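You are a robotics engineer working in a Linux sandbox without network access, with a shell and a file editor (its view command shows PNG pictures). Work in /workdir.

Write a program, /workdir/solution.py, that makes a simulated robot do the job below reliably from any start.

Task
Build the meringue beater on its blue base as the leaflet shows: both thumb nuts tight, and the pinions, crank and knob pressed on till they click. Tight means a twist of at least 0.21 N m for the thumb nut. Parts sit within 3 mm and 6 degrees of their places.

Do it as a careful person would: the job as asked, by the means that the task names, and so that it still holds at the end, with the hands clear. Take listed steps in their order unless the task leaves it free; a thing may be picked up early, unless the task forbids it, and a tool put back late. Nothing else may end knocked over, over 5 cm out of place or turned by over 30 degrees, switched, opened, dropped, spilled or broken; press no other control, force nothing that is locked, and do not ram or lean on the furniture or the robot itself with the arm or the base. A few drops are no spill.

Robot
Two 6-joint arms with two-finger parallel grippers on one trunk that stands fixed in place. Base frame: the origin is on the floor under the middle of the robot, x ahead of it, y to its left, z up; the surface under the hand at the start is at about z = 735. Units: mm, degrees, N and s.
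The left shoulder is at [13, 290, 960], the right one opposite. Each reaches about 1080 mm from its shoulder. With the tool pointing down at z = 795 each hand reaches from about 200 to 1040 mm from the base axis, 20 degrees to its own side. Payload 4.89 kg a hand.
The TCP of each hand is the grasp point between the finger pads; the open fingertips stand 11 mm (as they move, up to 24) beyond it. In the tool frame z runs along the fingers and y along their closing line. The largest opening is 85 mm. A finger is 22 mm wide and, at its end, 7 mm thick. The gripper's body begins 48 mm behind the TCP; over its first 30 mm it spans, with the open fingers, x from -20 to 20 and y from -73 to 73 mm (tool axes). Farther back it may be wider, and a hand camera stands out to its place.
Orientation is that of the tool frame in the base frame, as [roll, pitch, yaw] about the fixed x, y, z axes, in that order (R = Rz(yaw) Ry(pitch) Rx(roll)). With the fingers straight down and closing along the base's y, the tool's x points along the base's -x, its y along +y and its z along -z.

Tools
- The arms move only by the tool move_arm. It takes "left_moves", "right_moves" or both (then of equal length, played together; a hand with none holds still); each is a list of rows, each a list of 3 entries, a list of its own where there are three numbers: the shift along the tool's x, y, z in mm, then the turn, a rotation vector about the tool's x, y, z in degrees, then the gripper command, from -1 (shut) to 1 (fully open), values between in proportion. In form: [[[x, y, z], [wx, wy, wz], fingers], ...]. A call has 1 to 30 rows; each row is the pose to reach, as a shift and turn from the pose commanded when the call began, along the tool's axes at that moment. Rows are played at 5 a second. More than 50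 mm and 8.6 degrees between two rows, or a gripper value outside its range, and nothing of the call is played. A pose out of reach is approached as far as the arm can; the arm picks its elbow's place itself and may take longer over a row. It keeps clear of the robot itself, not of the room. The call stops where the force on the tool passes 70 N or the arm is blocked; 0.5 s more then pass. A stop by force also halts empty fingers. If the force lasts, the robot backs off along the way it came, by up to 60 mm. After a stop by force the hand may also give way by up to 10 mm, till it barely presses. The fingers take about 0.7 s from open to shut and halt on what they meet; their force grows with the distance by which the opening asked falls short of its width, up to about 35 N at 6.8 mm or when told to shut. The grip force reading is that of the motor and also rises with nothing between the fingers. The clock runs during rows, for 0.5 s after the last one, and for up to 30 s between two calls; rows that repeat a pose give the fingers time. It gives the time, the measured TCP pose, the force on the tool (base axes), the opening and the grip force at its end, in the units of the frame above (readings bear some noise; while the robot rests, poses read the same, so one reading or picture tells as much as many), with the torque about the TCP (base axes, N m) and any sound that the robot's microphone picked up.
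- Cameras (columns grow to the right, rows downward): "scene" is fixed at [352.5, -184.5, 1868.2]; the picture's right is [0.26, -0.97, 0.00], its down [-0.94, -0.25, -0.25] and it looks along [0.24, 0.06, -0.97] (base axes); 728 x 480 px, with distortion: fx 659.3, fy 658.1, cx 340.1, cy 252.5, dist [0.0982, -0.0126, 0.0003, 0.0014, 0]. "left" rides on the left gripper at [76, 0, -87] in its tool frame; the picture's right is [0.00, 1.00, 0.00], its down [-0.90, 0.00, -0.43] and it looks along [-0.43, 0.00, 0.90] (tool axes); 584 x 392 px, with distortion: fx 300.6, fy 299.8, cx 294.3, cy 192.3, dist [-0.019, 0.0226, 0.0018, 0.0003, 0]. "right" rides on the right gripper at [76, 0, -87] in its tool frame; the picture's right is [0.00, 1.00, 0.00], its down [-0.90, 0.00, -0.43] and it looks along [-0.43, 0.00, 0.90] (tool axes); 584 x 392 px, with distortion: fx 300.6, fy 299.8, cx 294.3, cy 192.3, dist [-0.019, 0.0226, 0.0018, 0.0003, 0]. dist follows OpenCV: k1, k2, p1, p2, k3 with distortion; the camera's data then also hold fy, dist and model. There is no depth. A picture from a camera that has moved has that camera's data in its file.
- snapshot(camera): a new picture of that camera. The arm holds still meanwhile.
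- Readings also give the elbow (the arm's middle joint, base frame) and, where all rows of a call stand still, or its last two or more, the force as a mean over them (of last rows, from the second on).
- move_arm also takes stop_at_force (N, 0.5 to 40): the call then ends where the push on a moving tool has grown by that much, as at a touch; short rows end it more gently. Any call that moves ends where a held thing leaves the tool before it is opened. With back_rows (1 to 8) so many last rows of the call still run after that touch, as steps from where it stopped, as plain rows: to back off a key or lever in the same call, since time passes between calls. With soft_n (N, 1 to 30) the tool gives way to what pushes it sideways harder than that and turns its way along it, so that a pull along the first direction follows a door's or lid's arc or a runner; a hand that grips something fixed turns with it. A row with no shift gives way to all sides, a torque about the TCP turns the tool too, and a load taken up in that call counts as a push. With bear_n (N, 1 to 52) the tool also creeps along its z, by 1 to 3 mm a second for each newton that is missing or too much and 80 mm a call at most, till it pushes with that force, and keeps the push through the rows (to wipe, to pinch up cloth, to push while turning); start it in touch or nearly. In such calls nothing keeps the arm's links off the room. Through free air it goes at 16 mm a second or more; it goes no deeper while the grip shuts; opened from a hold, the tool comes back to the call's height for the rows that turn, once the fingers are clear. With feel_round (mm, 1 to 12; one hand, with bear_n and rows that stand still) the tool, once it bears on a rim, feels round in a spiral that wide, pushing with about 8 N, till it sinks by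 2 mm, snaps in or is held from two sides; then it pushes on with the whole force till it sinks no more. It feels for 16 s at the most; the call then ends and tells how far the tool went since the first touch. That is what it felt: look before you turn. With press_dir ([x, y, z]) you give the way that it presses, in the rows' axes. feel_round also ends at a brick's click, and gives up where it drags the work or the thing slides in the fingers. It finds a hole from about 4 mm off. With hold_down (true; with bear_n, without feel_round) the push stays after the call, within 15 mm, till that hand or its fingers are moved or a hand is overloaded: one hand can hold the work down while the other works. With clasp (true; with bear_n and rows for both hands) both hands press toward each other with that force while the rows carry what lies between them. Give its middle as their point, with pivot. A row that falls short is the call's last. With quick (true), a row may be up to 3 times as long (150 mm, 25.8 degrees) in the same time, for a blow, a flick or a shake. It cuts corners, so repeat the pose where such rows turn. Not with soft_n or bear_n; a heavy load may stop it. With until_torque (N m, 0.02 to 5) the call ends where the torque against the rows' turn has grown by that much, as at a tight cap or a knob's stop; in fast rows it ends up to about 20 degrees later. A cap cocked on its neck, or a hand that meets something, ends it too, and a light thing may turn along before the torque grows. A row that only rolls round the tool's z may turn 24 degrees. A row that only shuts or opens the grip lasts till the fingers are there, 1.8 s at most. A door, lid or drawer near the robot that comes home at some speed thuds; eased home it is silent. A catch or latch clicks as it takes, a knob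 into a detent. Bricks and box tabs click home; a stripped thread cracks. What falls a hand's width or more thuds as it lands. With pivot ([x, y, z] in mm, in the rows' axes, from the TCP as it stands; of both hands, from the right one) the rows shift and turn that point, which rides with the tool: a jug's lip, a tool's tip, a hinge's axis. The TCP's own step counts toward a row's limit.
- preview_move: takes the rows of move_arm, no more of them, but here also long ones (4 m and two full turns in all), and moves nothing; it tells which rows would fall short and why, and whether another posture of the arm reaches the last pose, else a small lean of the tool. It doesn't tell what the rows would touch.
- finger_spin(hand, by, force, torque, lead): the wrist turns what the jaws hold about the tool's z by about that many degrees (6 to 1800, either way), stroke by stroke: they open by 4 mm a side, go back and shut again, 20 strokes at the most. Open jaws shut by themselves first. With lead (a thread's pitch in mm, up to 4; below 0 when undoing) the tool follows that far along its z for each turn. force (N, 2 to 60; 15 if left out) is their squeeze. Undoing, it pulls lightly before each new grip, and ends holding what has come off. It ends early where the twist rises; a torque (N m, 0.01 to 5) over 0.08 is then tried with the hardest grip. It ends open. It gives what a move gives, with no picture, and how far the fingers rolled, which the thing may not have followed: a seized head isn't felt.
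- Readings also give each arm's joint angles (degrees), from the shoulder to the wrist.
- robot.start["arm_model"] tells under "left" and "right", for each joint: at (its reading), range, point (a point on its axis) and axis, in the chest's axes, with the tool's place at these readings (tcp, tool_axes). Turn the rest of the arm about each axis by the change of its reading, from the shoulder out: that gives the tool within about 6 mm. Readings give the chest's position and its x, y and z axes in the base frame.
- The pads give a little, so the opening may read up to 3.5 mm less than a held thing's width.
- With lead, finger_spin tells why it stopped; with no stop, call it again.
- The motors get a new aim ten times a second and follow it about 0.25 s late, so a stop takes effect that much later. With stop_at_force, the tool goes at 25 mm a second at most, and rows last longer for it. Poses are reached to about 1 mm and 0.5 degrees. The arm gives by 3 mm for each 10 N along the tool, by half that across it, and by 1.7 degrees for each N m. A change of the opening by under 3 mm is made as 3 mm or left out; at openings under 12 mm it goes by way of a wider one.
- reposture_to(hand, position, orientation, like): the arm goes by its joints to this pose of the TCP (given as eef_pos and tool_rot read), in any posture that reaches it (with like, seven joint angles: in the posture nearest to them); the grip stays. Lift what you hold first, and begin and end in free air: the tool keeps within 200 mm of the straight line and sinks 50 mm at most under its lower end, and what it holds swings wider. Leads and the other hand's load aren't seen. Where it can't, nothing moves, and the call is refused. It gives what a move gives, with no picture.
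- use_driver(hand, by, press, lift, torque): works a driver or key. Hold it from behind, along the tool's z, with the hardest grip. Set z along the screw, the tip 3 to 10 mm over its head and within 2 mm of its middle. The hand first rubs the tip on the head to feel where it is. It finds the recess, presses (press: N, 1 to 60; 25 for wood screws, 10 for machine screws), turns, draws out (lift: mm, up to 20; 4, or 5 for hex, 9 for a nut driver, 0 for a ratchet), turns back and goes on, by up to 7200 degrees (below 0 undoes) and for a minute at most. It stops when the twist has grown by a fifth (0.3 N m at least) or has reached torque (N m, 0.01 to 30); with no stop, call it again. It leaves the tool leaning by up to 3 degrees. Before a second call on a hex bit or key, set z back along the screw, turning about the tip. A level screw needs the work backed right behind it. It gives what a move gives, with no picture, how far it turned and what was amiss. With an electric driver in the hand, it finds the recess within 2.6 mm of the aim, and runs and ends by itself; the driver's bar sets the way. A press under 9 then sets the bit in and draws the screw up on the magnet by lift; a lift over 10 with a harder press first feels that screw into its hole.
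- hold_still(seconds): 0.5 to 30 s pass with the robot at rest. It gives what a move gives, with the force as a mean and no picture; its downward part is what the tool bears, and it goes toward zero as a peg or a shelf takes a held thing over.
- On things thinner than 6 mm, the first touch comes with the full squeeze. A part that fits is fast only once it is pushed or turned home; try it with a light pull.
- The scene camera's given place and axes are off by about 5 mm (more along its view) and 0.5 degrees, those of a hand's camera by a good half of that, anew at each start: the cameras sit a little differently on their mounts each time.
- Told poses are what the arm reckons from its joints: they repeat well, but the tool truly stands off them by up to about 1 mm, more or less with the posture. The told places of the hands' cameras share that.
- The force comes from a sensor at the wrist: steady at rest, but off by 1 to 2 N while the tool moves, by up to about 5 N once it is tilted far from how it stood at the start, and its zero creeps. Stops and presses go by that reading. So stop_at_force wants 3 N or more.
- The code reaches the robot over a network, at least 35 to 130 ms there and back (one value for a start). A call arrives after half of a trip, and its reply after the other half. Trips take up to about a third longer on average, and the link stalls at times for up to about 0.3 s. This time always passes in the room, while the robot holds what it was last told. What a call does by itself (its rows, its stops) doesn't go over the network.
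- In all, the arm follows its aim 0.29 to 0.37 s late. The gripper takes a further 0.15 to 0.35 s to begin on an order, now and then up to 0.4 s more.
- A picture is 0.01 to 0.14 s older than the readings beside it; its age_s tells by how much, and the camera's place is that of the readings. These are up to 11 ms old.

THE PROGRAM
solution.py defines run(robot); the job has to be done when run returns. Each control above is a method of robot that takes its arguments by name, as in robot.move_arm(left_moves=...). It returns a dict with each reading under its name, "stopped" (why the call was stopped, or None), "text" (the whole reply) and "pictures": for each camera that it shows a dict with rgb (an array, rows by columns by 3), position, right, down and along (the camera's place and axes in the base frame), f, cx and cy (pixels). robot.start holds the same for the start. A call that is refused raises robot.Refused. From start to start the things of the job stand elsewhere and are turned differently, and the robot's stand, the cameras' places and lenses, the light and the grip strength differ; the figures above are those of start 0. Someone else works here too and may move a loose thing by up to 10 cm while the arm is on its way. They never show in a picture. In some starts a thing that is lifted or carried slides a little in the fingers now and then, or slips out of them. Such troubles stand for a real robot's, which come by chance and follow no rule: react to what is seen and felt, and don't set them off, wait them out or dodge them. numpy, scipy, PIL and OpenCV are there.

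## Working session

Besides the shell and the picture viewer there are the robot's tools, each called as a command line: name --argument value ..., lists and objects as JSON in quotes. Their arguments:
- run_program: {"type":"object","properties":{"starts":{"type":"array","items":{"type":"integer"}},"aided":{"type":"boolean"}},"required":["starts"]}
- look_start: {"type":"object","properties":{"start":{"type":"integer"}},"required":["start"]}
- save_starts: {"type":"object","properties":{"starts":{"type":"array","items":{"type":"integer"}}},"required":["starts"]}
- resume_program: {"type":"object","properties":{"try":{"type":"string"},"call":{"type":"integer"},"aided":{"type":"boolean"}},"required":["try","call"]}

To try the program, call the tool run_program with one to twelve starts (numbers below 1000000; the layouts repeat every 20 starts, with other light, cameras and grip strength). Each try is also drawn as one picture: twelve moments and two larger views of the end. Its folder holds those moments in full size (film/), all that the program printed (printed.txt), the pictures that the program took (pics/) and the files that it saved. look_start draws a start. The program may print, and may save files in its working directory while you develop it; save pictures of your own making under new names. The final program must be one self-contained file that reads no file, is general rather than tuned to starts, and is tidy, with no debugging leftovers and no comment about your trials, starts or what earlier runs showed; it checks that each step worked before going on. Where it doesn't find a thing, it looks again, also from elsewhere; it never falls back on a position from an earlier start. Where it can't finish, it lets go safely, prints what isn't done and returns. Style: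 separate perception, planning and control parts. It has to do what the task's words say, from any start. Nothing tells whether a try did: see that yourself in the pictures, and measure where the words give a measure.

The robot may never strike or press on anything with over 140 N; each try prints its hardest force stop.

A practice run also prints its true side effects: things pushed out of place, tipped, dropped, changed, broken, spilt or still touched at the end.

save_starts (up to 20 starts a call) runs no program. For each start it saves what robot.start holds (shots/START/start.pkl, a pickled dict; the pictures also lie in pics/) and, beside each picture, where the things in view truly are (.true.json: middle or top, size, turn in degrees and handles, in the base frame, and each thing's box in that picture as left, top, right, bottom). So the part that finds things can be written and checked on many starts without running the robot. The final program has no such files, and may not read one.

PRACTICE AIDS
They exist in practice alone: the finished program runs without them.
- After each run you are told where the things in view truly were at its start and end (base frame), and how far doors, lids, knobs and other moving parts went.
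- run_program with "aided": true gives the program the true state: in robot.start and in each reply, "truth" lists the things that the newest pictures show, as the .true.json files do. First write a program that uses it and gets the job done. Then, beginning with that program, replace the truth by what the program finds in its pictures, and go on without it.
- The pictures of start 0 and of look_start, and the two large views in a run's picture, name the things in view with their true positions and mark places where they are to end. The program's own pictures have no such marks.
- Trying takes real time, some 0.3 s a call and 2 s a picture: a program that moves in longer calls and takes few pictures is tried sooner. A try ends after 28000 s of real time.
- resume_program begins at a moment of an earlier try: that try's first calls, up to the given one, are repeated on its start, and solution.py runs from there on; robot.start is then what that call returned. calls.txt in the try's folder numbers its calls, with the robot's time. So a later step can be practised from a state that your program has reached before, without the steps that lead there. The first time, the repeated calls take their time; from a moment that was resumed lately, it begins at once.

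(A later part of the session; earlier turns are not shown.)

```bash
cd /workdir && cat src/30_vision.py; cat dv.py hooks.py lg.sh
```

```text
# ----------------------------------------------------------------------------
# Perception, part 1: fitting the edges of a known shape to pictures
# ----------------------------------------------------------------------------

NOMINAL_MOUNT = shift(76, 0, -87) @ turn(-19.97, -20.0, 88.41)
RAY_STEPS = np.r_[np.arange(0.9, 10, 0.9), np.arange(10, 50, 2.5), np.arange(50, 230, 5)]


def in_sight(eye, points, bodies):
    """Which points have no opaque body between them and the eye."""
    seen, sight = np.ones(len(points), bool), unit(eye - points)
    for body in bodies:
        if body.kind is JAR:
            continue
        offset = body.middle - points
        along = np.maximum((offset * sight).sum(1), 0)
        near = seen & (norm(offset - sight * along[:, None]) < body.kind.shape.size / 2)
        if near.any():
            rays = points[near, None] + sight[near, None] * RAY_STEPS[:, None]
            seen[near] = body.distance(rays.reshape(-1, 3), 1.0).reshape(near.sum(), -1).min(1) > -0.3
    return seen


class Picture:
    """A picture from a hand's camera, with the camera's true pose."""

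    def __init__(self, data, tool, mount, opening):
        self.data, self.tool, self.camera, self.opening = data, tool, tool @ mount, opening
        rgb = data['rgb'].astype(np.float32)
        self.height, self.width = rgb.shape[:2]
        self.image = cv2.GaussianBlur(rgb, (0, 0), 0.7) * np.float32(110 / max(np.median(rgb[:220]), 20))

    @property
    def eye(self):
        return self.camera[:3, 3]

    def project(self, points):
        local = (points - self.eye) @ self.camera[:3, :3]
        depth = np.maximum(local[..., 2], 1.0)
        x, y = np.clip(local[..., 0] / depth, -2, 2), np.clip(local[..., 1] / depth, -2, 2)
        k1, k2, p1, p2, k3 = self.data['dist']
        r = x * x + y * y
        scale = 1 + r * (k1 + r * (k2 + r * k3))
        return np.stack([self.data['cx'] + self.data['f'] * (x * scale + 2 * p1 * x * y + p2 * (r + 2 * x * x)),
                         self.data['cy'] + self.data['fy'] * (y * scale + p1 * (r + 2 * y * y) + 2 * p2 * x * y)], -1)

    def contains(self, pixels, margin=3):
        return ((pixels >= margin) & (pixels <= (self.width - 1 - margin, self.height - 1 - margin))).all(-1)

    def sample(self, layer, pixels, how=cv2.INTER_LINEAR):
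        pixels = np.asarray(pixels, np.float32)
        return cv2.remap(layer, pixels[..., 0], pixels[..., 1], how, borderMode=cv2.BORDER_REPLICATE)

    @cached_property
    def unmasked(self):
        """1 at the pixels that the fingers leave free, 0 elsewhere."""
        mask = np.ones((self.height, self.width), np.float32)
        for corners in finger_blocks(self.opening):
            outline = cv2.convexHull(self.project(apply(self.tool, corners)).astype(np.float32))
            cv2.fillConvexPoly(mask, np.round(outline).astype(np.int32), 0)
        return cv2.erode(mask, np.ones((5, 5), np.uint8))

    def visible(self, points, bodies):
        """Which points lie in the picture and behind neither the fingers nor the given bodies."""
        pixels = self.project(points)
        seen = self.contains(pixels) & (self.sample(self.unmasked, pixels[None])[0] > 0.5)
        seen[seen] = in_sight(self.eye, points[seen], bodies)
        return seen

    @cached_property
    def ridges(self):
        """Thin bright lines, as on the jar."""
        bright = self.image[..., 1:].mean(2)
        return bright - cv2.morphologyEx(bright, cv2.MORPH_OPEN, np.ones((7, 7), np.uint8))

    @cached_property
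    def directions(self):
        """At each pixel, the doubled direction of an edge there, as a vector of length below one."""
        gx, gy = (cv2.Sobel(self.image, cv2.CV_32F, *order) / 8 for order in ((1, 0), (0, 1)))
        xx, yy, xy = (cv2.GaussianBlur((a * b).sum(2), (0, 0), 0.7) for a, b in ((gx, gx), (gy, gy), (gx, gy)))
        return np.dstack([xx - yy, 2 * xy]) / (xx + yy + 30)[..., None]

    def normals(self, points, tangents):
        pixels = self.project(points)
        along = unit(self.project(points + 0.1 * tangents) - pixels)
        return pixels, along[:, ::-1] * (1, -1)

    def find_edges(self, pixels, normals, reach, ridge=False):
        """How far along each normal the best edge lies, and a weight for it."""
        offsets = np.arange(-reach - 1, reach + 1.01, 0.25)
        line = pixels[:, None] + normals[:, None] * offsets[:, None]
        side = normals[:, None, ::-1] * (0.7, -0.7)
        layer = self.ridges if ridge else self.image
        profile = sum(self.sample(layer, line + k * side, cv2.INTER_CUBIC) for k in (-1, 0, 1)) / 3
        strength = profile[:, 2:-2] if ridge else norm(profile[:, 4:] - profile[:, :-4])
        offsets = offsets[3:-3]
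        before, here, after = strength[:, :-2], strength[:, 1:-1], strength[:, 2:]
        merit = np.where((here >= before) & (here > after), np.minimum(here, 25 + here / 4), 0)
        merit = merit * np.exp(-(offsets / reach) ** 2)
        rows, best = np.arange(len(pixels)), merit.argmax(1)
        a, b, c = before[rows, best], here[rows, best], after[rows, best]
        offset = offsets[best] + 0.125 * (a - c) / np.minimum(a - 2 * b + c, -1e-6)
        return np.clip(offset, -reach, reach), (merit[rows, best] > 4) * np.minimum(b / 20, 1)


def outline_in(picture, kind, T, others=(), limit=600):
    """Those edge points of a thing at T that the picture shows, and their directions, in its own frame."""
    points, tangents = kind.shape.edges(apply(inverse(T), picture.eye))
    keep = np.unique(np.linspace(0, len(points) - 1, min(len(points), limit)).astype(int))
    points, tangents = points[keep], tangents[keep]
    seen = picture.visible(apply(T, points), [Body(kind, T)] + list(others))
    return points[seen], tangents[seen]


def edge_rows(picture, points, tangents, centre, reach, ridge=False):
    """Least-squares rows: how a shift and a turn about `centre` would move points onto their edges."""
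    pixels, normals = picture.normals(points, tangents)
    offset, weight = picture.find_edges(pixels, normals, reach, ridge)
    slope = np.stack([((picture.project(points + 0.05 * axis) - pixels) * normals).sum(1) / 0.05
                      for axis in np.eye(3)], 1)
    return np.c_[slope, np.radians(np.cross(points - centre, slope))], offset, weight


def robust_step(rows, offset, weight, reach, stiffness, pull):
    """The step that best meets the edges, outliers aside, against a prior that pulls back."""
    step = np.zeros(6)
    for width in (reach, reach / 2, reach / 3):
        w = weight / (1 + ((offset - rows @ step) / width) ** 2) ** 2 / 0.7 ** 2
        step = np.linalg.solve(rows.T @ (rows * w[:, None]) + stiffness, rows.T @ (w * offset) + stiffness @ pull)
    return step


def fit(bodies, pictures, freedom, others=(), reaches=(4, 3, 2, 1.5, 1.5), axes=np.eye(3), centre=None):
    """The motion that best lays the bodies, as one rigid group, on the pictures' edges.

    freedom: how far they may be off, as three shifts and three turns along `axes`."""
    frame = np.kron(np.eye(2), axes)
    stiffness = frame @ np.diag(1 / np.maximum(freedom, 1e-3) ** 2) @ frame.T
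    centre = bodies[0].middle if centre is None else centre
    motion, outlines = pose(), []
    for index, reach in enumerate(reaches):
        if index % 2 == 0:
            moved = [Body(b.kind, motion @ b.pose) for b in bodies]
            outlines = [(picture, body, *outline_in(picture, body.kind, now.pose,
                                                    [b for b in moved if b is not now] + list(others)))
                        for picture in pictures for body, now in zip(bodies, moved)]
        here = apply(motion, centre)
        found = [edge_rows(picture, apply(motion @ body.pose, points), tangents @ (motion @ body.pose)[:3, :3].T,
                           here, reach, body.kind is JAR)
                 for picture, body, points, tangents in outlines if len(points)]
        if not found:
            break
        pull = -np.r_[here - centre, rotation_vector(motion)]
        step = robust_step(*(np.concatenate(column) for column in zip(*found)), reach, stiffness, pull)
        motion = shift(*step[:3]) @ about(here, turn(*step[3:])) @ motion
    return motion


def agreement(directions, normals):
    """How well each row of sampled edge directions agrees with the expected normals."""
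    nx, ny = normals.T
    return (directions[..., 0] * (nx * nx - ny * ny) + directions[..., 1] * 2 * nx * ny).mean(1)


def edge_scores(picture, kind, T, others=(), shifts=np.zeros((1, 3)), blur=0.0, limit=600):
    """How well the picture's edges bear out the thing at each shift from T, and from how many points."""
    points, tangents = outline_in(picture, kind, T, others, limit)
    if len(points) < 8:
        return np.zeros(len(shifts)), 0
    points = apply(T, points)
    pixels, normals = picture.normals(points, tangents @ T[:3, :3].T)
    slopes = np.stack([picture.project(points + axis) - pixels for axis in np.eye(3)])
    pixels = pixels + np.tensordot(shifts, slopes, 1)
    layer = picture.ridges if kind is JAR else picture.directions
    values = picture.sample(cv2.GaussianBlur(layer, (0, 0), blur) if blur else layer, pixels)
    if kind is JAR:
        return (values / (values + 10)).mean(1), len(points)
    return agreement(values, normals), len(points)


def support(kind, T, pictures, others=()):
    """How well the pictures bear out the thing at T: about 0 where it is not, up to 1."""
    found = [edge_scores(picture, kind, T, others) for picture in pictures]
    return sum(score[0] * count for score, count in found) / (sum(count for _, count in found) + 10)


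def search(kind, T, pictures, others, radius, turns=(0,), spins=(0,), step=1.5, keep=1):
    """The best poses, by the pictures' edges, among level shifts and turns of T and spins about its own axis."""
    grid = np.arange(-int(radius / step), int(radius / step) + 1) * step
    shifts = np.array([(x, y, 0) for x in grid for y in grid if np.hypot(x, y) <= radius + 1e-6])
    results = []
    for angle, spin in product(turns, spins):
        turned = about(apply(T, kind.shape.middle), turn(z=angle)) @ T @ turn(z=spin)
        found = [edge_scores(picture, kind, turned, others, shifts, 0.8, 260) for picture in pictures]
        scores = sum(score * count for score, count in found) / (sum(count for _, count in found) + 10)
        results.append((scores.max(), shift(*shifts[scores.argmax()]) @ turned))
    return [T for _, T in sorted(results, key=lambda result: -result[0])[:keep]]


def pad_edges():
    """Points and directions of the edges of the fully open finger pads, in the tool frame."""
    segments = [((11, 43.96, -24), (11, 43.96, 6)), ((11, 49.04, -24), (11, 49.04, 0)),
                ((-11, 42.56, -22), (-11, 42.56, 5)), ((-6, 42.56, 10.93), (6, 42.56, 10.93)),
                ((11, 44.6, 7.28), (11, 48.4, 7.28)), ((11, 44.6, -26.59), (11, 48.4, -26.59))]
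    points, tangents = [], []
    for segment, count in zip(segments, (16, 14, 16, 10, 8, 8)):
        for side in (1, -1):
            a, b = np.array(segment) * (1, side, 1)
            points.append(np.linspace(a, b, count))
            tangents.append(np.tile(unit(b - a), (count, 1)))
    return np.vstack(points), np.vstack(tangents)


def find_mount(shots):
    """The camera's true pose on its hand, from how the open finger pads show in its pictures,
    and the share of the pads' edges that bear it out."""
    data = dict(shots[0], rgb=np.mean([shot['rgb'] for shot in shots], axis=0))
    picture = Picture(data, pose(), NOMINAL_MOUNT, FULL_OPENING)
    points, tangents = pad_edges()
    offsets = np.array(list(product(np.arange(-10, 10.1, 0.8), repeat=3)))
    scores = agreement(picture.sample(cv2.GaussianBlur(picture.directions, (0, 0), 1.5),
                                      picture.project(points - offsets[:, None])), picture.normals(points, tangents)[1])
    stiffness = np.diag(1 / np.array([4, 4, 4, 0.3, 0.3, 0.3]) ** 2)
    results = []
    for offset in offsets[np.argsort(-scores)[:60:5]]:
        picture.camera = shift(*offset) @ NOMINAL_MOUNT
        for reach in (5, 4, 3, 2, 1.5, 1.5, 1.5):
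            rows, miss, weight = edge_rows(picture, points, tangents, picture.eye, reach)
            pull = np.r_[picture.eye - NOMINAL_MOUNT[:3, 3], rotation_vector(picture.camera @ inverse(NOMINAL_MOUNT))]
            step = robust_step(rows, miss, 4 * weight, reach, stiffness, pull)
            picture.camera = shift(*-step[:3]) @ about(picture.eye, turn(*-step[3:])) @ picture.camera
        results.append((picture.camera, float((weight * (np.abs(miss) < 0.4)).mean())))
    return max(results, key=lambda result: result[1])
"""dev: load the sources + drawing helpers"""
import os; os.environ.setdefault('OMP_NUM_THREADS','1'); os.environ.setdefault('OPENBLAS_NUM_THREADS','1')
import pickle, glob, time, json, build
_src=build.source(); open('/workdir/tmp/src_all.py','w').write(_src)
exec(compile(_src,'/workdir/tmp/src_all.py','exec'))
np.set_printoptions(precision=2,suppress=True,linewidth=170)
def tool_of(s,h): return pose(s[h+'_eef_pos'],Rotation.from_euler('xyz',s[h+'_tool_rot'],degrees=True).as_matrix())
def load_views(files):
    R=[pickle.load(open(f,'rb')) for f in files]; out=[]; M={}
    for h in ('left','right'):
        sh=[r['pictures'][h] for r in R if h in r['pictures'] and r['state'][h+'_width']>84]
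        if sh: M[h]=find_mount(sh)[0]
    for f,r in zip(files,R):
        h,p=list(r['pictures'].items())[0]; T=tool_of(r['state'],h)
        v=Picture(p,T,M[h],r['state'][h+'_width']); v.name=f.split('/')[-1][:-4]; v.truth=r.get('truth'); v.hand=h; out.append(v)
    return out
def show(v,bodies,half=None,size=400,c=None,gain=1.2,others=(),label=''):
    if half is None:
        s=-size/v.height; M=np.array([[s,0,-s*v.width],[0,s,size]]); dims=(int(-s*v.width),size)
    else:
        c=bodies[0].middle if c is None else np.array(c,float); u=v.project(c); d=(c-v.eye)@v.camera[:3,2]
        s=-size/(2*half*v.data['f']/d); M=np.array([[s,0,size/2-s*u[0]],[0,s,size/2-s*u[1]]]); dims=(size,size)
    im=np.clip(cv2.warpAffine(v.data['rgb'][:,:,::-1],M,dims,flags=cv2.INTER_CUBIC)*gain,0,255).astype(np.uint8)
    for b in bodies:
        P,_=outline_in(v,b.kind,b.pose,[o for o in list(bodies)+list(others) if o is not b],2000)
        for q in v.project(apply(b.pose,P))*s+M[:,2]: cv2.circle(im,tuple(np.round(q*8).astype(int)),6,(0,255,0),-1,cv2.LINE_AA,3)
    cv2.putText(im,getattr(v,'name','')+' '+label,(3,14),0,0.45,(0,255,255),1)
    return im
def grid(ims,n,out='/workdir/tmp/a.png'):
    ims=list(ims)
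    while len(ims)%n: ims.append(np.zeros_like(ims[0]))
    cv2.imwrite(out,np.vstack([np.hstack(ims[i:i+n]) for i in range(0,len(ims),n)]))
def pv(f):
    r=pickle.load(open(f if f.endswith('.pkl') else f+'.pkl','rb')); h,p=list(r['pictures'].items())[0]; T=tool_of(r['state'],h)
    v=Picture(p,T,inverse(T)@r['camera'],r['state'][h+'_width']); v.name=f.split('/')[-1]; v.hand=h; v.tool=T; return v
def last(): return sorted(glob.glob('/workdir/runs/*'))[-1]+'/'
def survey_views(s):
    d=glob.glob(f'/workdir/runs/01[12]_start{20+s}')[0]
    return load_views([f'{d}/{h}{k}.pkl' for h in ('left','right') for k in range(3)])
def ortho(V,level,area,cell=1.0):
    x,y=np.meshgrid(np.arange(area[2],area[0],-cell),np.arange(area[3],area[1],-cell),indexing='ij'); P=np.dstack([x,y,np.full_like(x,735+level)]); out=[]
    for v in V:
        px=v.project(P); out.append(np.clip(v.sample(v.image,px)*v.contains(px)[...,None]*1.1,0,255).astype(np.uint8)[...,::-1])
    return out
KINDS={k.name:k for k in (BASE,JAR,SEAL,DECK,WHISK,PINION,GEAR,BRIDGE,NUT,CRANK,KNOB,RACK,BLOCK,BRIDGE_REST,LEAFLET)}
def saved_bodies(s): return [Body(KINDS[n],T) for n,T in pickle.load(open(f'/workdir/tmp/scene{s}.pkl','rb'))[2]]
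def rp(run,n):
    """picture n of a run, with the belief at that time"""
    d=glob.glob(f'/workdir/runs/*{run}')[-1] if not run.startswith('/') else run
    d=sorted(glob.glob(f'/workdir/runs/*{run}'))[-1]
    r=pickle.load(open(f'{d}/p{n:03d}.pkl','rb')); data=dict(r['data'],rgb=cv2.imdecode(r['png'],1))
    v=Picture(data,r['tool'],r['mount'],r['width']); v.name=f'p{n}'; v.truth=r['truth']; v.hand=r['hand']; v.held=r['held']; v.t=r['t']
    sc=Scene(); sc.bench=Bench(*r['bench']); sc.bodies=[Body(KINDS[k],T,b) for k,T,b in r['bodies']]; sc.built={k:sc.bodies[i] for k,i in r['built'].items()}
    v.scene=sc; v.load=None if r['load'] is None else sc.bodies[r['load']]
    return v
# ---- dev instrumentation (appended by build.py; never in the final file)
import pickle, time as _time, os, traceback
np.set_printoptions(precision=1,suppress=True,linewidth=200)
_log=open('log.txt','w'); _S={'t':0,'n':0,'job':None}
def log(*a): print(f"{_S['t']:6.1f}",*a,file=_log,flush=True)
def _wrap(owner,name,after=None,before=None):
    f=getattr(owner,name) if owner else globals()[name]
    def g(*a,**k):
        c=before(*a,**k) if before else None
        r=f(*a,**k)
        if after: after(r,c,*a,**k)
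        return r
    setattr(owner,name,g) if owner else globals().__setitem__(name,g)
def _pz(T): return f"{T[:3,3]-(0,0,735)} h{heading(T):.1f} t{tilt(T):.1f}"
def _read(r,c,h,reply):
    _S['t']=reply['time']; h.reply=reply
    hp=[l for l in reply.get('text','').split('\n') if 'hardest press' in l]
    if hp and hp!=_S.get('hp'): _S['hp']=hp; log('   ARMPRESS',hp[0],h.name,h.tool[:3,3]); print('ARMPRESS',hp[0])
    if reply.get('heard'): log('   HEARD',reply['heard'])
    s=reply.get('stopped')
    if s and 'changed by as much' not in s: log('   STOP',s[:160],reply.get('stops so far',''))
    if s and h.load and h.load.kind is BASE: log('   tow stop',h.tool[:3,3],h.force,h.width)
    if 'fingers rolled' in reply: log('   spun',reply['fingers rolled'],reply.get('strokes'),h.tool[:3,3],rotation_vector(h.tool@turn(y=180)))
_wrap(Hand,'read',_read)
def _st(h): return f"{h.name[0]} {h.tool[:3,3]} w{h.width} F{h.force}"+(f" load {_pz(h.load.pose)}" if h.load else '')
_wrap(Hand,'feel',lambda r,c,h,*a,**k: (h.stopped or r>2) and log(f'   touch short {r:.1f}' if h.stopped else f'   FELL SHORT {r:.1f}',_st(h)))
_wrap(Hand,'bear',lambda r,c,h,f,*a,**k: log(f'   bear {f} {k}',_st(h),h.reply['text'].split('\n')[-1][:150] if 'feel_round' in k else ''))
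_wrap(Hand,'play',lambda r,c,h,poses,**k: not k and len(poses)>6 and h.off(poses[-1])>3 and log('   OFF',(poses[-1]-h.tool)[:3,3],h.tool[:3,3],len(poses),h.reply['text'][:160].replace('\n','|')))
_wrap(Hand,'take',lambda r,c,h,b,g: log(f'  took {b.kind.name} lean {g.lean}',_st(h)))
_wrap(Hand,'let_go',before=lambda h: log('  let go',_st(h)))
_wrap(Hand,'calibrate',lambda r,c,h,p: log('mount',h.name,h.mount[:3,3],round(h.mount_quality,2)))
def _shoot(h):
    r=h.robot.snapshot(camera=h.name); d=r['pictures'][h.name]; p=Picture(d,h.tool,h.mount,h.width); p.n=_S['n']; _S['n']+=1
    sc=_S['job'].scene; _S['truth']=r.get('truth')
    pickle.dump({'png':cv2.imencode('.png',d['rgb'])[1],'data':{k:v for k,v in d.items() if k!='rgb'},'tool':h.tool,'mount':h.mount,'width':h.width,'hand':h.name,'t':_S['t'],'truth':r.get('truth'),
      'bodies':[(b.kind.name,b.pose,b.built_in) for b in sc.bodies],'built':{k:sc.bodies.index(b) for k,b in sc.built.items()},'bench':(sc.bench.low,sc.bench.high),'load':sc.bodies.index(h.load) if h.load else None,'held':h.held},open(f'p{p.n:03d}.pkl','wb'))
    _S['last']=p.n; return p
Hand.shoot=_shoot
def _P(): return f"p{_S['last']}"
_wrap(Scene,'detect',lambda r,c,sc,o,k,others: log(f'   {_P()} detect',k.name,' '.join(f'{s:.2f}/{support(k,T,nearest_pictures(o.pictures,Body(k,T),others),others):.2f}@{Body(k,T).middle[0]:.0f},{Body(k,T).middle[1]:.0f}t{tilt(T):.0f}' for s,T in r[:3])))
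_wrap(None,'refit_loose',lambda r,c,sc,b,*a: log(f'   {_P()} refit',None if r is None else f'{apply(r,b.middle)-b.middle} {rotation_vector(r)}',_pz(b.pose)))
_wrap(None,'seen_in_hand',lambda r,c,p,k,held,pt: norm((r-held)[:3,3])>.01 and log(f'   {_P()} in hand',apply(r,pt)-apply(held,pt),rotation_vector(r@inverse(held)),f'sup {support(k,p.tool@r,[p]):.2f}'))
_wrap(None,'track_beater',lambda r,c,sc,p: r or log(f'   {_P()} TRACK FAILED',_pz(sc.base.pose)))
_wrap(None,'find_seat',lambda r,c,sc,st,p: log(f'   {_P()} seat',r,(sc.seat(st)-c)[:3,3],'base',_pz(sc.base.pose),('host '+_pz(inverse(sc.base.pose@shift(z=-735))@sc.built[st.host].pose)) if st.host else ''),before=lambda sc,st,p: sc.seat(st))
_wrap(None,'find_beater',lambda r,c,sc,p: log(f'   {_P()} FIND BEATER',r,_pz(sc.base.pose)))
def _seated(r,c,sc,st,p):
    b=sc.built[st.name]; log(f'  {_P()} seated',st.name,bool(r),(b.pose-sc.seat(st))[:3,3],f'tilt {tilt(b.pose):.1f} yaw {wrap(heading(b.pose)-heading(sc.base.pose)):.1f} sup {support(b.kind,b.pose,p,sc.others(b)):.2f} col {colour_share(b.kind,b.pose,p,sc.others(b)):.2f}',_tr(b))
_wrap(None,'shows_built',_seated)
def _tr(b):
    t=[t for t in _S.get('truth') or [] if b.kind.name in t['name']]
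    if not t: return ''
    t=min(t,key=lambda t:norm(b.middle-t['centre'])); return f"| true z {t['centre'][2]:.0f} tilt {t['tilt']}"
_wrap(Job,'set_in_anew',before=lambda j,s: log('ANEW',s.name))
_wrap(None,'front_evidence',lambda r,c,*a: log('front',round(r,2)))
_wrap(None,'plan_tow',lambda r,c,sc,arms,goal: log('TOW',round(out_of_reach(arms,sc.base.pose),1),r and ((r.spot.pose-sc.base.pose)[:3,3],r.grip.point)))
_wrap(Job,'__init__',lambda r,c,j,robot: _S.update(job=j))
_wrap(Job,'carry',before=lambda j,m,*a: log(f"CARRY {m.body.kind.name} {'LR'[m.arm.side<0]} lean {m.grip.lean} cost {m.cost:.0f} from {m.body.middle[:2]} to",'seat' if m.spot.seat else _pz(m.spot.pose)))
_wrap(Job,'press',before=lambda j,s: log('PRESS',s.name))
_wrap(Job,'screw',before=lambda j,s: log('SCREW',s.name))
_wrap(Job,'recover',before=lambda j: log('recover'))
_wrap(Trouble,'__init__',before=lambda e,m: log('TROUBLE',m))
_run=run
def run(robot):
    t=_time.process_time()
    try: _run(robot)
    except Exception: log(traceback.format_exc()); print(traceback.format_exc()[-700:])
    print(f"sim {_S['t']:.0f}s cpu {_time.process_time()-t:.0f}s pics {_S['n']}"); log('END')
#!/bin/sh
# lg.sh RUN : short view of the logs of a run
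for d in runs/$1*; do echo "== $d"; grep -E "TROUBLE|ANEW|ARMPRESS|FELL|FAILED|thud|crack|FIND|Error|Traceback|TOW|feel_round|in hand|END|bear 6" $d/log.txt | grep -v STOP | cut -c1-${2:-130}; done
```

```bash
cd /workdir && diff tmp/40_lowway.py src/40_planning.py; cat runs/023_start177/log.txt | cut -c1-170 | sed -n 1,80p
```

```text
7,9c7
< TRAVEL_HEIGHT = 235.0       # an empty hand's long ways pass this far above the bench
< CARRY_HEIGHT = 45.0         # and a load's this far, just clear of the small parts
< RAISE = np.array([0, 0, 1, 0, 0, 0])        # the arm's coordinate that only lifts the tool
---
> TRAVEL_HEIGHT = 235.0       # long ways pass this far above the bench
160,185d157
< def stride(gap):
<     """How far the tool goes in a row at a gap to the nearest thing."""
<     return np.clip(6 + 0.9 * gap, 6, ROW_SHIFT)
< 
< 
< def low_way(ends, underside, clearance):
<     """Postures from one to another that keep as low as the things in between allow.
< 
<     underside and clearance give for postures the height above the bench and the gap to things."""
<     q = np.linspace(*ends, int(np.abs((ends[1] - ends[0]) / (1.6, 18, np.inf, 5, 5, 10)).max()) + 2)
<     levels, heights = np.arange(CARRY_HEIGHT, 340, 20), underside(q)
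<     grid = q[:, None] + (levels - heights[:, None])[..., None] * RAISE
<     free = clearance(grid.reshape(-1, 6)).reshape(grid.shape[:2])
<     costs = levels * (ROW_SHIFT / stride(free)) ** 2 * np.where(free > 3, 1, 100)
<     first, last = (np.abs(levels - height).argmin() for height in heights[[0, -1]])
<     to_go = np.full(costs.shape, np.inf)
<     to_go[-1, last] = 0
<     for _ in range(2 * sum(costs.shape)):
<         to_go = np.minimum(to_go, minimum_filter(to_go, 3, mode='nearest') + costs)
<     nodes = [np.array([0, first])]
<     while to_go[tuple(nodes[-1])] > 0:
<         around = np.clip(nodes[-1] + list(product((0, 1, -1), repeat=2)), 0, np.array(costs.shape) - 1)
<         nodes.append(around[to_go[tuple(around.T)].argmin()])
<     return [ends[0], *grid[tuple(np.transpose(nodes))], ends[1]]
< 
< 
187,188c159,161
<     """Rows that lead from one tool pose to another, slowly where they pass close to something.
<     An empty hand goes over everything; a load is kept low, where a fall does least harm."""
---
>     """Rows that lead from one tool pose to another, slowly where they pass close to something."""
>     ends = np.array([start, goal])
>     q_ends = arm.coordinates(ends)
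190,207c163,168
< 
<     def underside(q):
<         return (spread(arm.tools(q), balls)[..., 2] - balls[:, 3]).min(1) - BENCH_Z
< 
<     def clearance(q):
<         tools = arm.tools(arm.drawn_in(q))
<         free = np.minimum(*gaps(scene, arm, tools, opening, [load], leeway=5))
<         return np.minimum(free, load_gaps(scene, tools, load, held)) if load else free
< 
<     ends = arm.coordinates(np.array([start, goal]))
<     lowest, long_way = underside(ends), norm((goal - start)[:2, 3]) > 160
<     tops = (TRAVEL_HEIGHT, 280, 330) + ((190, 140) if long_way else (0, lowest.max(), lowest.max() + 50, 190))
<     ways = [(100 * (long_way and top < TRAVEL_HEIGHT),
<              [ends[0], *(ends + np.outer(np.maximum(top - lowest, 0), RAISE)), ends[1]]) for top in tops]
<     if load and scene.unknown_height() == 0:
<         ways.append((-50, low_way(ends, underside, clearance)))
<     options = []
<     for cost, corners in ways:
---
>     lowest = (spread(ends, balls)[..., 2] - balls[:, 3]).min(1) - BENCH_Z
>     long_way = norm((goal - start)[:2, 3]) > 160
>     best = None
>     for top in (TRAVEL_HEIGHT, 280, 330) + ((190, 140) if long_way else (0, lowest.max(), lowest.max() + 50, 190)):
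>         high = q_ends + np.outer(np.maximum(top - lowest, 0), [0, 0, 1, 0, 0, 0])
>         corners = [q_ends[0], high[0], high[1], q_ends[1]]
210c171,174
<         tools, free = arm.tools(arm.drawn_in(q)), clearance(q)
---
>         tools = arm.tools(arm.drawn_in(q))
>         free = np.minimum(*gaps(scene, arm, tools, opening, [load], leeway=5))
>         if load:
>             free = np.minimum(free, load_gaps(scene, tools, load, held))
216c180,181
<         spans = np.maximum(norm(steps[:, :3, 3]) / stride(room[1:]),
---
>         stride = np.clip(6 + 0.9 * room[1:], 6, ROW_SHIFT)
>         spans = np.maximum(norm(steps[:, :3, 3]) / stride,
219,220c184,187
<         options.append((cost + clock[-1] + 2 * spans[free[1:] < 15].sum(), clock, tools))
<     if not options:
---
>         cost = clock[-1] + 2 * spans[free[1:] < 15].sum() + 100 * (long_way and top < TRAVEL_HEIGHT)
>         if best is None or cost < best[0]:
>             best = cost, clock, tools
>     if best is None:
222c189
<     _, clock, tools = min(options, key=lambda option: option[0])
---
>     _, clock, tools = best
235c202
<     free = np.minimum(*gaps(scene, arm, tools, FULL_OPENING))
---
>     free = np.min([gaps(scene, arm, tools, opening) for opening in (0, FULL_OPENING / 2, FULL_OPENING)], axis=(0, 1))
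   8.8 mount left [ 74.4  -1.1 -84.6] 1.0
  13.1    OFF [-1.6 -3.1  1.2] [ 311.6  453.1 1078.8] 15 time: 13.1|left_eef_pos: [311.6, 453.1, 1078.8]|left_tool_rot: [180.0, 0.1, 179.5]|left_ft_force: [-0.3, -0.4, -0
  21.7 mount right [ 73.    0.8 -86.1] 0.97
  21.7    p5 detect leaflet 1.48/0.91@949,-6t60 0.84/0.23@760,-131t60 0.81/0.20@766,-126t60
  21.7    p5 detect base 1.63/0.76@755,-38t0 0.63/0.13@754,9t0
  21.7    p5 detect deck 1.68/0.81@792,-262t0 1.07/0.48@792,-262t0
  21.7    p5 detect rack 1.41/0.70@734,306t0 0.75/0.32@734,271t0 0.63/0.21@734,339t0
  21.7    p5 detect seal 1.69/0.86@798,147t0
  21.7    p5 detect gear 1.03/0.20@466,-283t0 0.96/0.15@462,-283t32 0.91/0.10@465,-278t32
  21.7    p5 detect bridge 1.81/0.89@673,-309t0 1.20/0.53@678,-312t0 1.07/0.49@673,-309t0
  21.7    p5 detect jar 0.92/0.43@463,6t0
  21.7    p5 detect nut 1.58/0.80@629,75t0 1.43/0.72@550,-133t0 0.89/0.32@666,-472t0
  21.7    p5 detect pinion 1.14/0.28@599,18t0 0.97/0.25@456,113t0
  21.7    p5 detect whisk 1.69/0.73@803,168t0 1.66/0.74@537,238t0
  21.7    p5 detect crank 1.40/0.54@678,-494t90 1.14/0.38@683,-488t0 0.96/0.29@677,-494t90
  21.7    p5 detect block 1.80/0.78@587,-224t0 0.73/0.13@779,144t0
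  21.7    p5 detect knob 0.99/0.30@628,315t81 0.99/0.30@628,315t81 0.78/0.20@627,309t0
  21.7 front -0.49
  21.7 CARRY jar R lean 0 cost 2 from [463.4   5.9] to seat
  61.5    p7 detect jar 0.87/0.45@464,5t0
  66.3    p8 refit [-0.4 -0.1  0.4] [ 0.1 -0.3  0.5] [464.4   5.    0.4] h-0.3 t0.1
  73.5   took jar lean 0 r [416.9  16.9 846.2] w4.1 F[-0.7 -0.2  0.9] load [464.2   4.9   0.9] h0.3 t0.3
  79.3    p9 seat True [ 0.5 -0.2  0. ] base [755.9 -38.2  -0.1] h-87.9 t0.0 
  88.3    touch short 7.8 r [709.8 -27.1 880.1] w4.1 F[ 0.2  0.  -1.6] load [757.5 -37.7  35. ] h2.1 t0.5
  88.3    p10 in hand [ 0.8 -0.  -4.2] [ 0. -0. -0.] sup 0.27
  88.3    p10 seat True [0.1 0.3 0.9] base [756.1 -37.9   0.8] h-87.9 t0.0 
  89.6    touch short 14.2 r [709.9 -26.8 880.1] w4.1 F[-0.4  0.4 -1.1] load [757.4 -38.4  39.3] h2.2 t0.4
  90.8    touch short 27.0 r [709.9 -27.  880. ] w4.1 F[-0.1  0.5 -1.6] load [757.5 -38.3  39.2] h2.2 t0.5
  92.8    bear 10 {} r [709.9 -26.9 879.9] w4.1 F[-1.7 -0.3  6.3] load [757.5 -38.3  39.1] h2.1 t0.5 
 109.7    bear 10 {'feel_round': 3} r [708.4 -30.2 879.9] w4.1 F[-6.3 -4.3  7.8] load [757.6 -34.8  39.3] h5.9 t2.4 chest axes: [[1.0, 0.0, 0.0003], [0.0, 1.0, 0.0001], [
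 111.3    touch short 11.5 r [708.6 -30.4 879.9] w4.1 F[-2.8 -1.5  1. ] load [757.8 -34.9  39.3] h5.8 t2.5
 112.5    touch short 11.4 r [708.6 -29.1 880. ] w4.1 F[-0.7 -0.6 -1.9] load [757.1 -35.5  39.2] h4.8 t1.8
 112.5    p11 seat True [-0.4 -0.2  0. ] base [755.7 -38.1   0.8] h-87.9 t0.0 
 113.8    touch short 14.7 r [708.8 -28.8 880.5] w4.1 F[-0.8  0.6 -1.8] load [756.9 -36.4  39.6] h4.4 t1.3
 115.0    touch short 27.5 r [709.  -28.  880.4] w4.1 F[-0.1  0.5 -1.8] load [757.  -36.4  39.5] h3.7 t1.2
 117.0    bear 10 {} r [709.  -28.5 880.1] w4.1 F[-1.9 -0.4  6.9] load [756.9 -37.3  39.2] h3.2 t1.2 
 133.9    bear 10 {'feel_round': 3} r [709.6 -30.2 879.6] w4.1 F[-8.5 -1.3  6.1] load [756.1 -42.9  38.4] h7.4 t2.9 chest axes: [[1.0, 0.0, 0.0003], [0.0, 1.0, 0.0], [-0.
 135.5    touch short 10.2 r [709.2 -30.4 879.2] w4.1 F[-3.5  0.   1. ] load [756.1 -42.9  38.2] h7.4 t2.8
 136.6    touch short 11.0 r [709.2 -30.1 879.3] w4.1 F[ 0.  -0.1 -2. ] load [756.2 -42.7  38.3] h6.6 t2.5
 136.6    p12 seat True [ 0.3  0.  -0.1] base [756.  -38.    0.7] h-87.9 t0.0 
 137.9    touch short 14.0 r [708.9 -29.8 879.4] w4.1 F[-0.1  0.3 -2. ] load [756.  -42.7  38.5] h5.9 t2.3
 139.2    touch short 26.8 r [709.1 -29.5 879.5] w4.1 F[-0.3  0.  -2.2] load [756.3 -42.7  38.7] h5.5 t2.3
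 141.1    bear 10 {} r [709.3 -29.1 879.1] w4.1 F[-1.3  0.7  7. ] load [756.4 -42.6  38.3] h5.0 t2.2 
 158.4    bear 10 {'feel_round': 3} r [708.3 -33.7 879.1] w4.1 F[-0.6 -0.3  6.4] load [756.9 -39.2  38.3] h9.3 t0.5 chest axes: [[1.0, 0.0, 0.0002], [0.0, 1.0, 0.0], [-0.
 160.1    touch short 10.6 r [708.5 -33.4 879.1] w4.1 F[-1.2  1.4 -2.2] load [757.3 -38.7  38.3] h9.3 t0.6
 160.1 TROUBLE the jar does not go in
 160.1 recover
 169.9    touch short 14.6 r [ 497.3 -377.3  863.8] w4.1 F[-0.3  0.3 -1.8] load [ 520.7 -420.2   23. ] h-45.2 t0.4
 171.1    touch short 25.7 r [ 497.  -377.1  863.9] w4.1 F[-0.6  0.4 -2.1] load [ 520.3 -419.9   23. ] h-45.2 t0.3
 171.1 TROUBLE something lies where the part was to be set down
 171.1 recover
 177.7    touch short 14.8 r [ 521.7 -371.6  864. ] w4.1 F[-0.3 -1.5 -1.8] load [ 520.1 -419.9   22.9] h-75.3 t0.2
 178.9    touch short 25.9 r [ 521.5 -371.5  864.1] w4.1 F[-0.6 -0.8 -2. ] load [ 519.9 -419.8   23. ] h-75.3 t0.2
 178.9 TROUBLE something lies where the part was to be set down
 178.9 recover
 186.2    touch short 16.5 r [ 479.  -394.5  865.7] w4.1 F[-0.1  0.3 -2. ] load [ 521.3 -419.    24.9] h-14.5 t0.5
 187.3    touch short 27.5 r [ 478.8 -394.4  865.7] w4.1 F[-0.2 -0.2 -2. ] load [ 520.8 -419.    24.8] h-14.6 t0.4
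 187.3 TROUBLE something lies where the part was to be set down
 187.3 recover
 195.5    touch short 16.6 r [ 544.7 -378.7  865.8] w4.1 F[ 0.  -0.5 -1.8] load [ 519.8 -420.6   24.9] h-105.0 t0.4
 196.7    touch short 27.6 r [ 544.8 -378.7  865.8] w4.1 F[-0.1 -0.9 -2.4] load [ 519.7 -420.5   24.9] h-105.0 t0.3
 196.7 TROUBLE something lies where the part was to be set down
 196.7 recover
 203.2    touch short 16.5 r [ 562.3 -397.1  865.7] w4.1 F[-0.6  0.9 -0.7] load [ 519.9 -420.1   24.5] h-134.9 t0.2
 204.5    touch short 27.5 r [ 562.3 -397.1  865.7] w4.1 F[-0.6  0.7 -1.5] load [ 519.9 -420.1   24.5] h-134.9 t0.2
 204.5 TROUBLE something lies where the part was to be set down
 204.5 recover
 214.6    touch short 37.5 r [394.  -25.5 886.7] w4.4 F[-0.2 -0.2 -4. ] load [439.8 -39.2  45.4] h-0.2 t0.2
 216.2    touch short 44.2 r [394.6 -25.9 882.4] w4.4 F[-0.6 -0.3 -3. ] load [441.  -39.5  41.3] h-0.2 t0.1
 216.2 TROUBLE something lies where the part was to be set down
 216.2 recover
 222.6    touch short 18.8 r [407.1  -4.8 868. ] w4.1 F[-0.5  0.2 -1.2] load [440.4 -39.6  26.8] h-29.8 t0.1
 223.8    touch short 29.9 r [407.   -5.3 868.1] w4.1 F[ 0.1 -0.2 -1.8] load [440.2 -40.   26.8] h-29.8 t0.1
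 223.8 TROUBLE something lies where the part was to be set down
 223.8 recover
 230.2    touch short 33.1 r [393.6 -51.3 882.3] w4.4 F[-0.9  0.  -3.5] load [440.8 -40.5  41.2] h29.7 t0.3
 231.4    touch short 43.6 r [393.5 -51.4 881.8] w4.4 F[-0.9 -0.1 -2. ] load [440.3 -40.2  40.6] h29.7 t0.0
 231.4 TROUBLE something lies where the part was to be set down
 231.4 recover
 238.8    touch short 31.5 r [429.    7.6 880.7] w4.4 F[-0.3  0.2 -3.6] load [440.4 -39.2  39.5] h-59.9 t0.1
```

```bash
cd /workdir && for d in runs/01[4-9]* runs/02[0-3]*; do awk -v d=$(basename $d) '/took/{t=$1; k=$3; n++} /left the tool/{printf "%s %s dt=%.1f\n", d,k,$1-t} END{}' $d/log.txt 2>/dev/null; done; echo; for d in runs/01[6-9]* runs/023*; do grep -c took $d/log.txt; done | paste -sd+ | bc; grep -h "in hand" runs/01[7-9]*/log.txt runs/023*/log.txt | cut -c1-90
```

```text
014_start11 pinion dt=29.3
017_start8 seal dt=4.3
017_start8 crank dt=4.5
017_start8 crank dt=4.4
018_start2 crank dt=4.4
018_start2 crank dt=3.6
018_start8 pinion dt=2.0
019_start104 bridge dt=4.8
019_start105 whisk dt=3.9
019_start112 bridge dt=4.0
020_start132 pinion dt=1.7
021_start140 bridge dt=5.2
023_start171 whisk dt=5.6
023_start177 jar dt=173.5
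023_start178 whisk dt=5.6
023_start180 seal dt=4.3

  78.2    p9 in hand [ 0.6 -0.7  0.5] [ 0.  0. -0.] sup 0.55
1189.0    p96 in hand [-1.1  0.3 -2.7] [0. 0. 0.] sup 0.34
1463.3    p126 in hand [-0.8 -0.2  0.4] [ 0. 25. -0.] sup 0.67
 270.9    p29 in hand [ 0.1 -0.3 -3.1] [-0. -0.  0.] sup 0.67
 386.4    p41 in hand [-1.3 -0.2  0.3] [ 0.  0. -0.] sup 0.46
 279.7    p34 in hand [ 1.  -0.6  0.3] [ 0. -0. -0.] sup 0.45
 375.7    p44 in hand [-0.4 -0.1 -1.3] [-0.  0. -0.] sup 0.69
 450.4    p42 in hand [-0.1  0.   2.3] [ 0.  0. -0.] sup 0.39
 607.3    p60 in hand [-0.5 -0.1 -2.2] [ 0.  0. -0.] sup 0.71
1080.8    p112 in hand [-0.9 -0.1 -0.1] [ 0. -0.  0.] sup 0.68
1604.5    p137 in hand [-0.2 -0.   1.9] [ 0. -0. -0.] sup 0.60
1700.3    p150 in hand [-2.8  0.1  4.6] [ 0.  0. -0.] sup 0.39
  80.1    p9 in hand [ 1.1 -0.9  0.3] [ 0. -0. -0.] sup 0.57
 222.8    p25 in hand [-1.  -0.1 -0.5] [ 0. -0. -0.] sup 0.69
 123.7    p14 in hand [ 0.9 -0.4  1.4] [-0. -0.  0.] sup 0.45
 222.7    p25 in hand [-0.3 -0.2 -1.1] [-0. -0.  0.] sup 0.73
 269.3    p30 in hand [-1.1  0.1 -0.1] [-0. -0. -0.] sup 0.70
1140.9    p94 in hand [-1.4  0.4  2.9] [ 0. -0.  0.] sup 0.47
  94.1    p11 in hand [ 0.7 -0.9  0.2] [ 0.  0. -0.] sup 0.49
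 149.1    p17 in hand [ 0.8  0.1 -0.8] [ 0. -0.  0.] sup 0.72
 158.6    p16 in hand [-0.6  0.2  2. ] [-0. -0.  0.] sup 0.40
 257.4    p25 in hand [ 0.2  0.1 -1.3] [ 0. -0.  0.] sup 0.71
 551.7    p52 in hand [ 0.7 -0.1  2.4] [ 0. -0. -0.] sup 0.41
1306.4    p101 in hand [-1.8  0.   4.4] [-0. -0.  0.] sup 0.65
  94.8    p11 in hand [ 0.9 -0.8  0.3] [ 0. -0. -0.] sup 0.42
 135.6    p19 in hand [ 0.6 -0.7  0.4] [ 0.  0. -0.] sup 0.49
 204.7    p28 in hand [ 1.   0.1 -1.4] [-0. -0. -0.] sup 0.73
 668.9    p87 in hand [1.2 0.2 0.8] [-0.  0.  0.] sup 0.42
1342.7    p131 in hand [-2.3 -0.2  4.4] [ 0.  0. -0.] sup 0.56
  91.8    p11 in hand [1.  0.5 3.7] [-0. -0.  0.] sup 0.35
 142.0    p17 in hand [ 1.5 -0.1 -3.4] [-0.  0. -0.] sup 0.71
 255.8    p30 in hand [-0.5 -0.   2. ] [0. 0. 0.] sup 0.54
 355.8    p41 in hand [ 0.7 -0.2  0.5] [ 0.  0. -0.] sup 0.38
1038.4    p85 in hand [-3.7  0.2  8.6] [ 0. -0.  0.] sup 0.40
 122.5    p18 in hand [-0.7  0.3  1.7] [ 0. -0.  0.] sup 0.52
 169.9    p24 in hand [ 1.3  0.  -1.5] [-0. -0. -0.] sup 0.75
  79.0    p9 in hand [ 1.  -0.6 -0.2] [ 0.  0. -0.] sup 0.42
 127.4    p15 in hand [ 0.2  0.3 -2.1] [ 0.  0. -0.] sup 0.54
1040.7    p87 in hand [-0.2 -0.3  2.1] [ 0. -0. -0.] sup 0.64
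  84.3    p11 in hand [ 0.4 -0.6  0.3] [ 0. -0. -0.] sup 0.51
 133.9    p17 in hand [ 2.1 -0.2 -4.1] [-0. -0. -0.] sup 0.75
  75.8    p9 in hand [ 1.2 -0.6  0.5] [ 0.  0. -0.] sup 0.47
 241.8    p28 in hand [-0.1 -0.   2.3] [0. 0. 0.] sup 0.60
  76.2    p9 in hand [ 1.1 -0.6 -0.1] [ 0. -0. -0.] sup 0.41
 178.9    p19 in hand [ 1.   0.  -0.6] [-0. -0. -0.] sup 0.76
 230.5    p25 in hand [-1.  -0.  -0.5] [-0. -0.  0.] sup 0.65
1379.7    p115 in hand [ 0.2 -0.1 -1.7] [ 0.  0. -0.] sup 0.47
1505.2    p129 in hand [-1.3  0.1 -0.5] [-0. -0.  0.] sup 0.38
 215.8    p21 in hand [1.7 0.6 0.5] [-0. -0.  0.] sup 0.35
 280.3    p27 in hand [ 0.  -0.3 -2.5] [-0. -0.  0.] sup 0.66
 136.1    p16 in hand [ 0.8 -0.7  0.5] [ 0.  0. -0.] sup 0.43
 145.1    p17 in hand [ 0.  -0.3  5.4] [ 0.  0. -0.] sup 0.54
 238.6    p26 in hand [ 0.8 -0.4 -2.3] [-0. -0.  0.] sup 0.71
 335.6    p37 in hand [-0.7 -0.   2.9] [-0.  0.  0.] sup 0.63
 498.3    p52 in hand [-7.   0.3 -0.1] [-0. -0.  0.] sup 0.48
  91.5    p10 in hand [0.2 0.1 1.6] [ 0. -0.  0.] sup 0.38
 267.5    p28 in hand [-1.2  0.1 -3.3] [ 0. -0. -0.] sup 0.71
  88.3    p10 in hand [ 0.8 -0.  -4.2] [ 0. -0. -0.] sup 0.27
 204.5    p21 in hand [ 0.1 -0.6  3.9] [ 0. -0. -0.] sup 0.55
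 253.6    p27 in hand [ 2.  -0.6 -4.5] [-0. -0. -0.] sup 0.67
  80.8    p9 in hand [ 1.  -0.7  0.4] [ 0.  0. -0.] sup 0.51
  94.2    p11 in hand [ 0.4 -0.6  3. ] [ 0.  0. -0.] sup 0.47
  80.1    p9 in hand [ 0.  -0.7  0.7] [ 0. -0. -0.] sup 0.47
 223.5    p26 in hand [-1.6 -0.2 -0. ] [ 0.1  0.  -0.1] sup 0.76
 287.0    p32 in hand [0.5 0.1 5.9] [-0.  0.  0.] sup 0.54bash: bc: command not found
```

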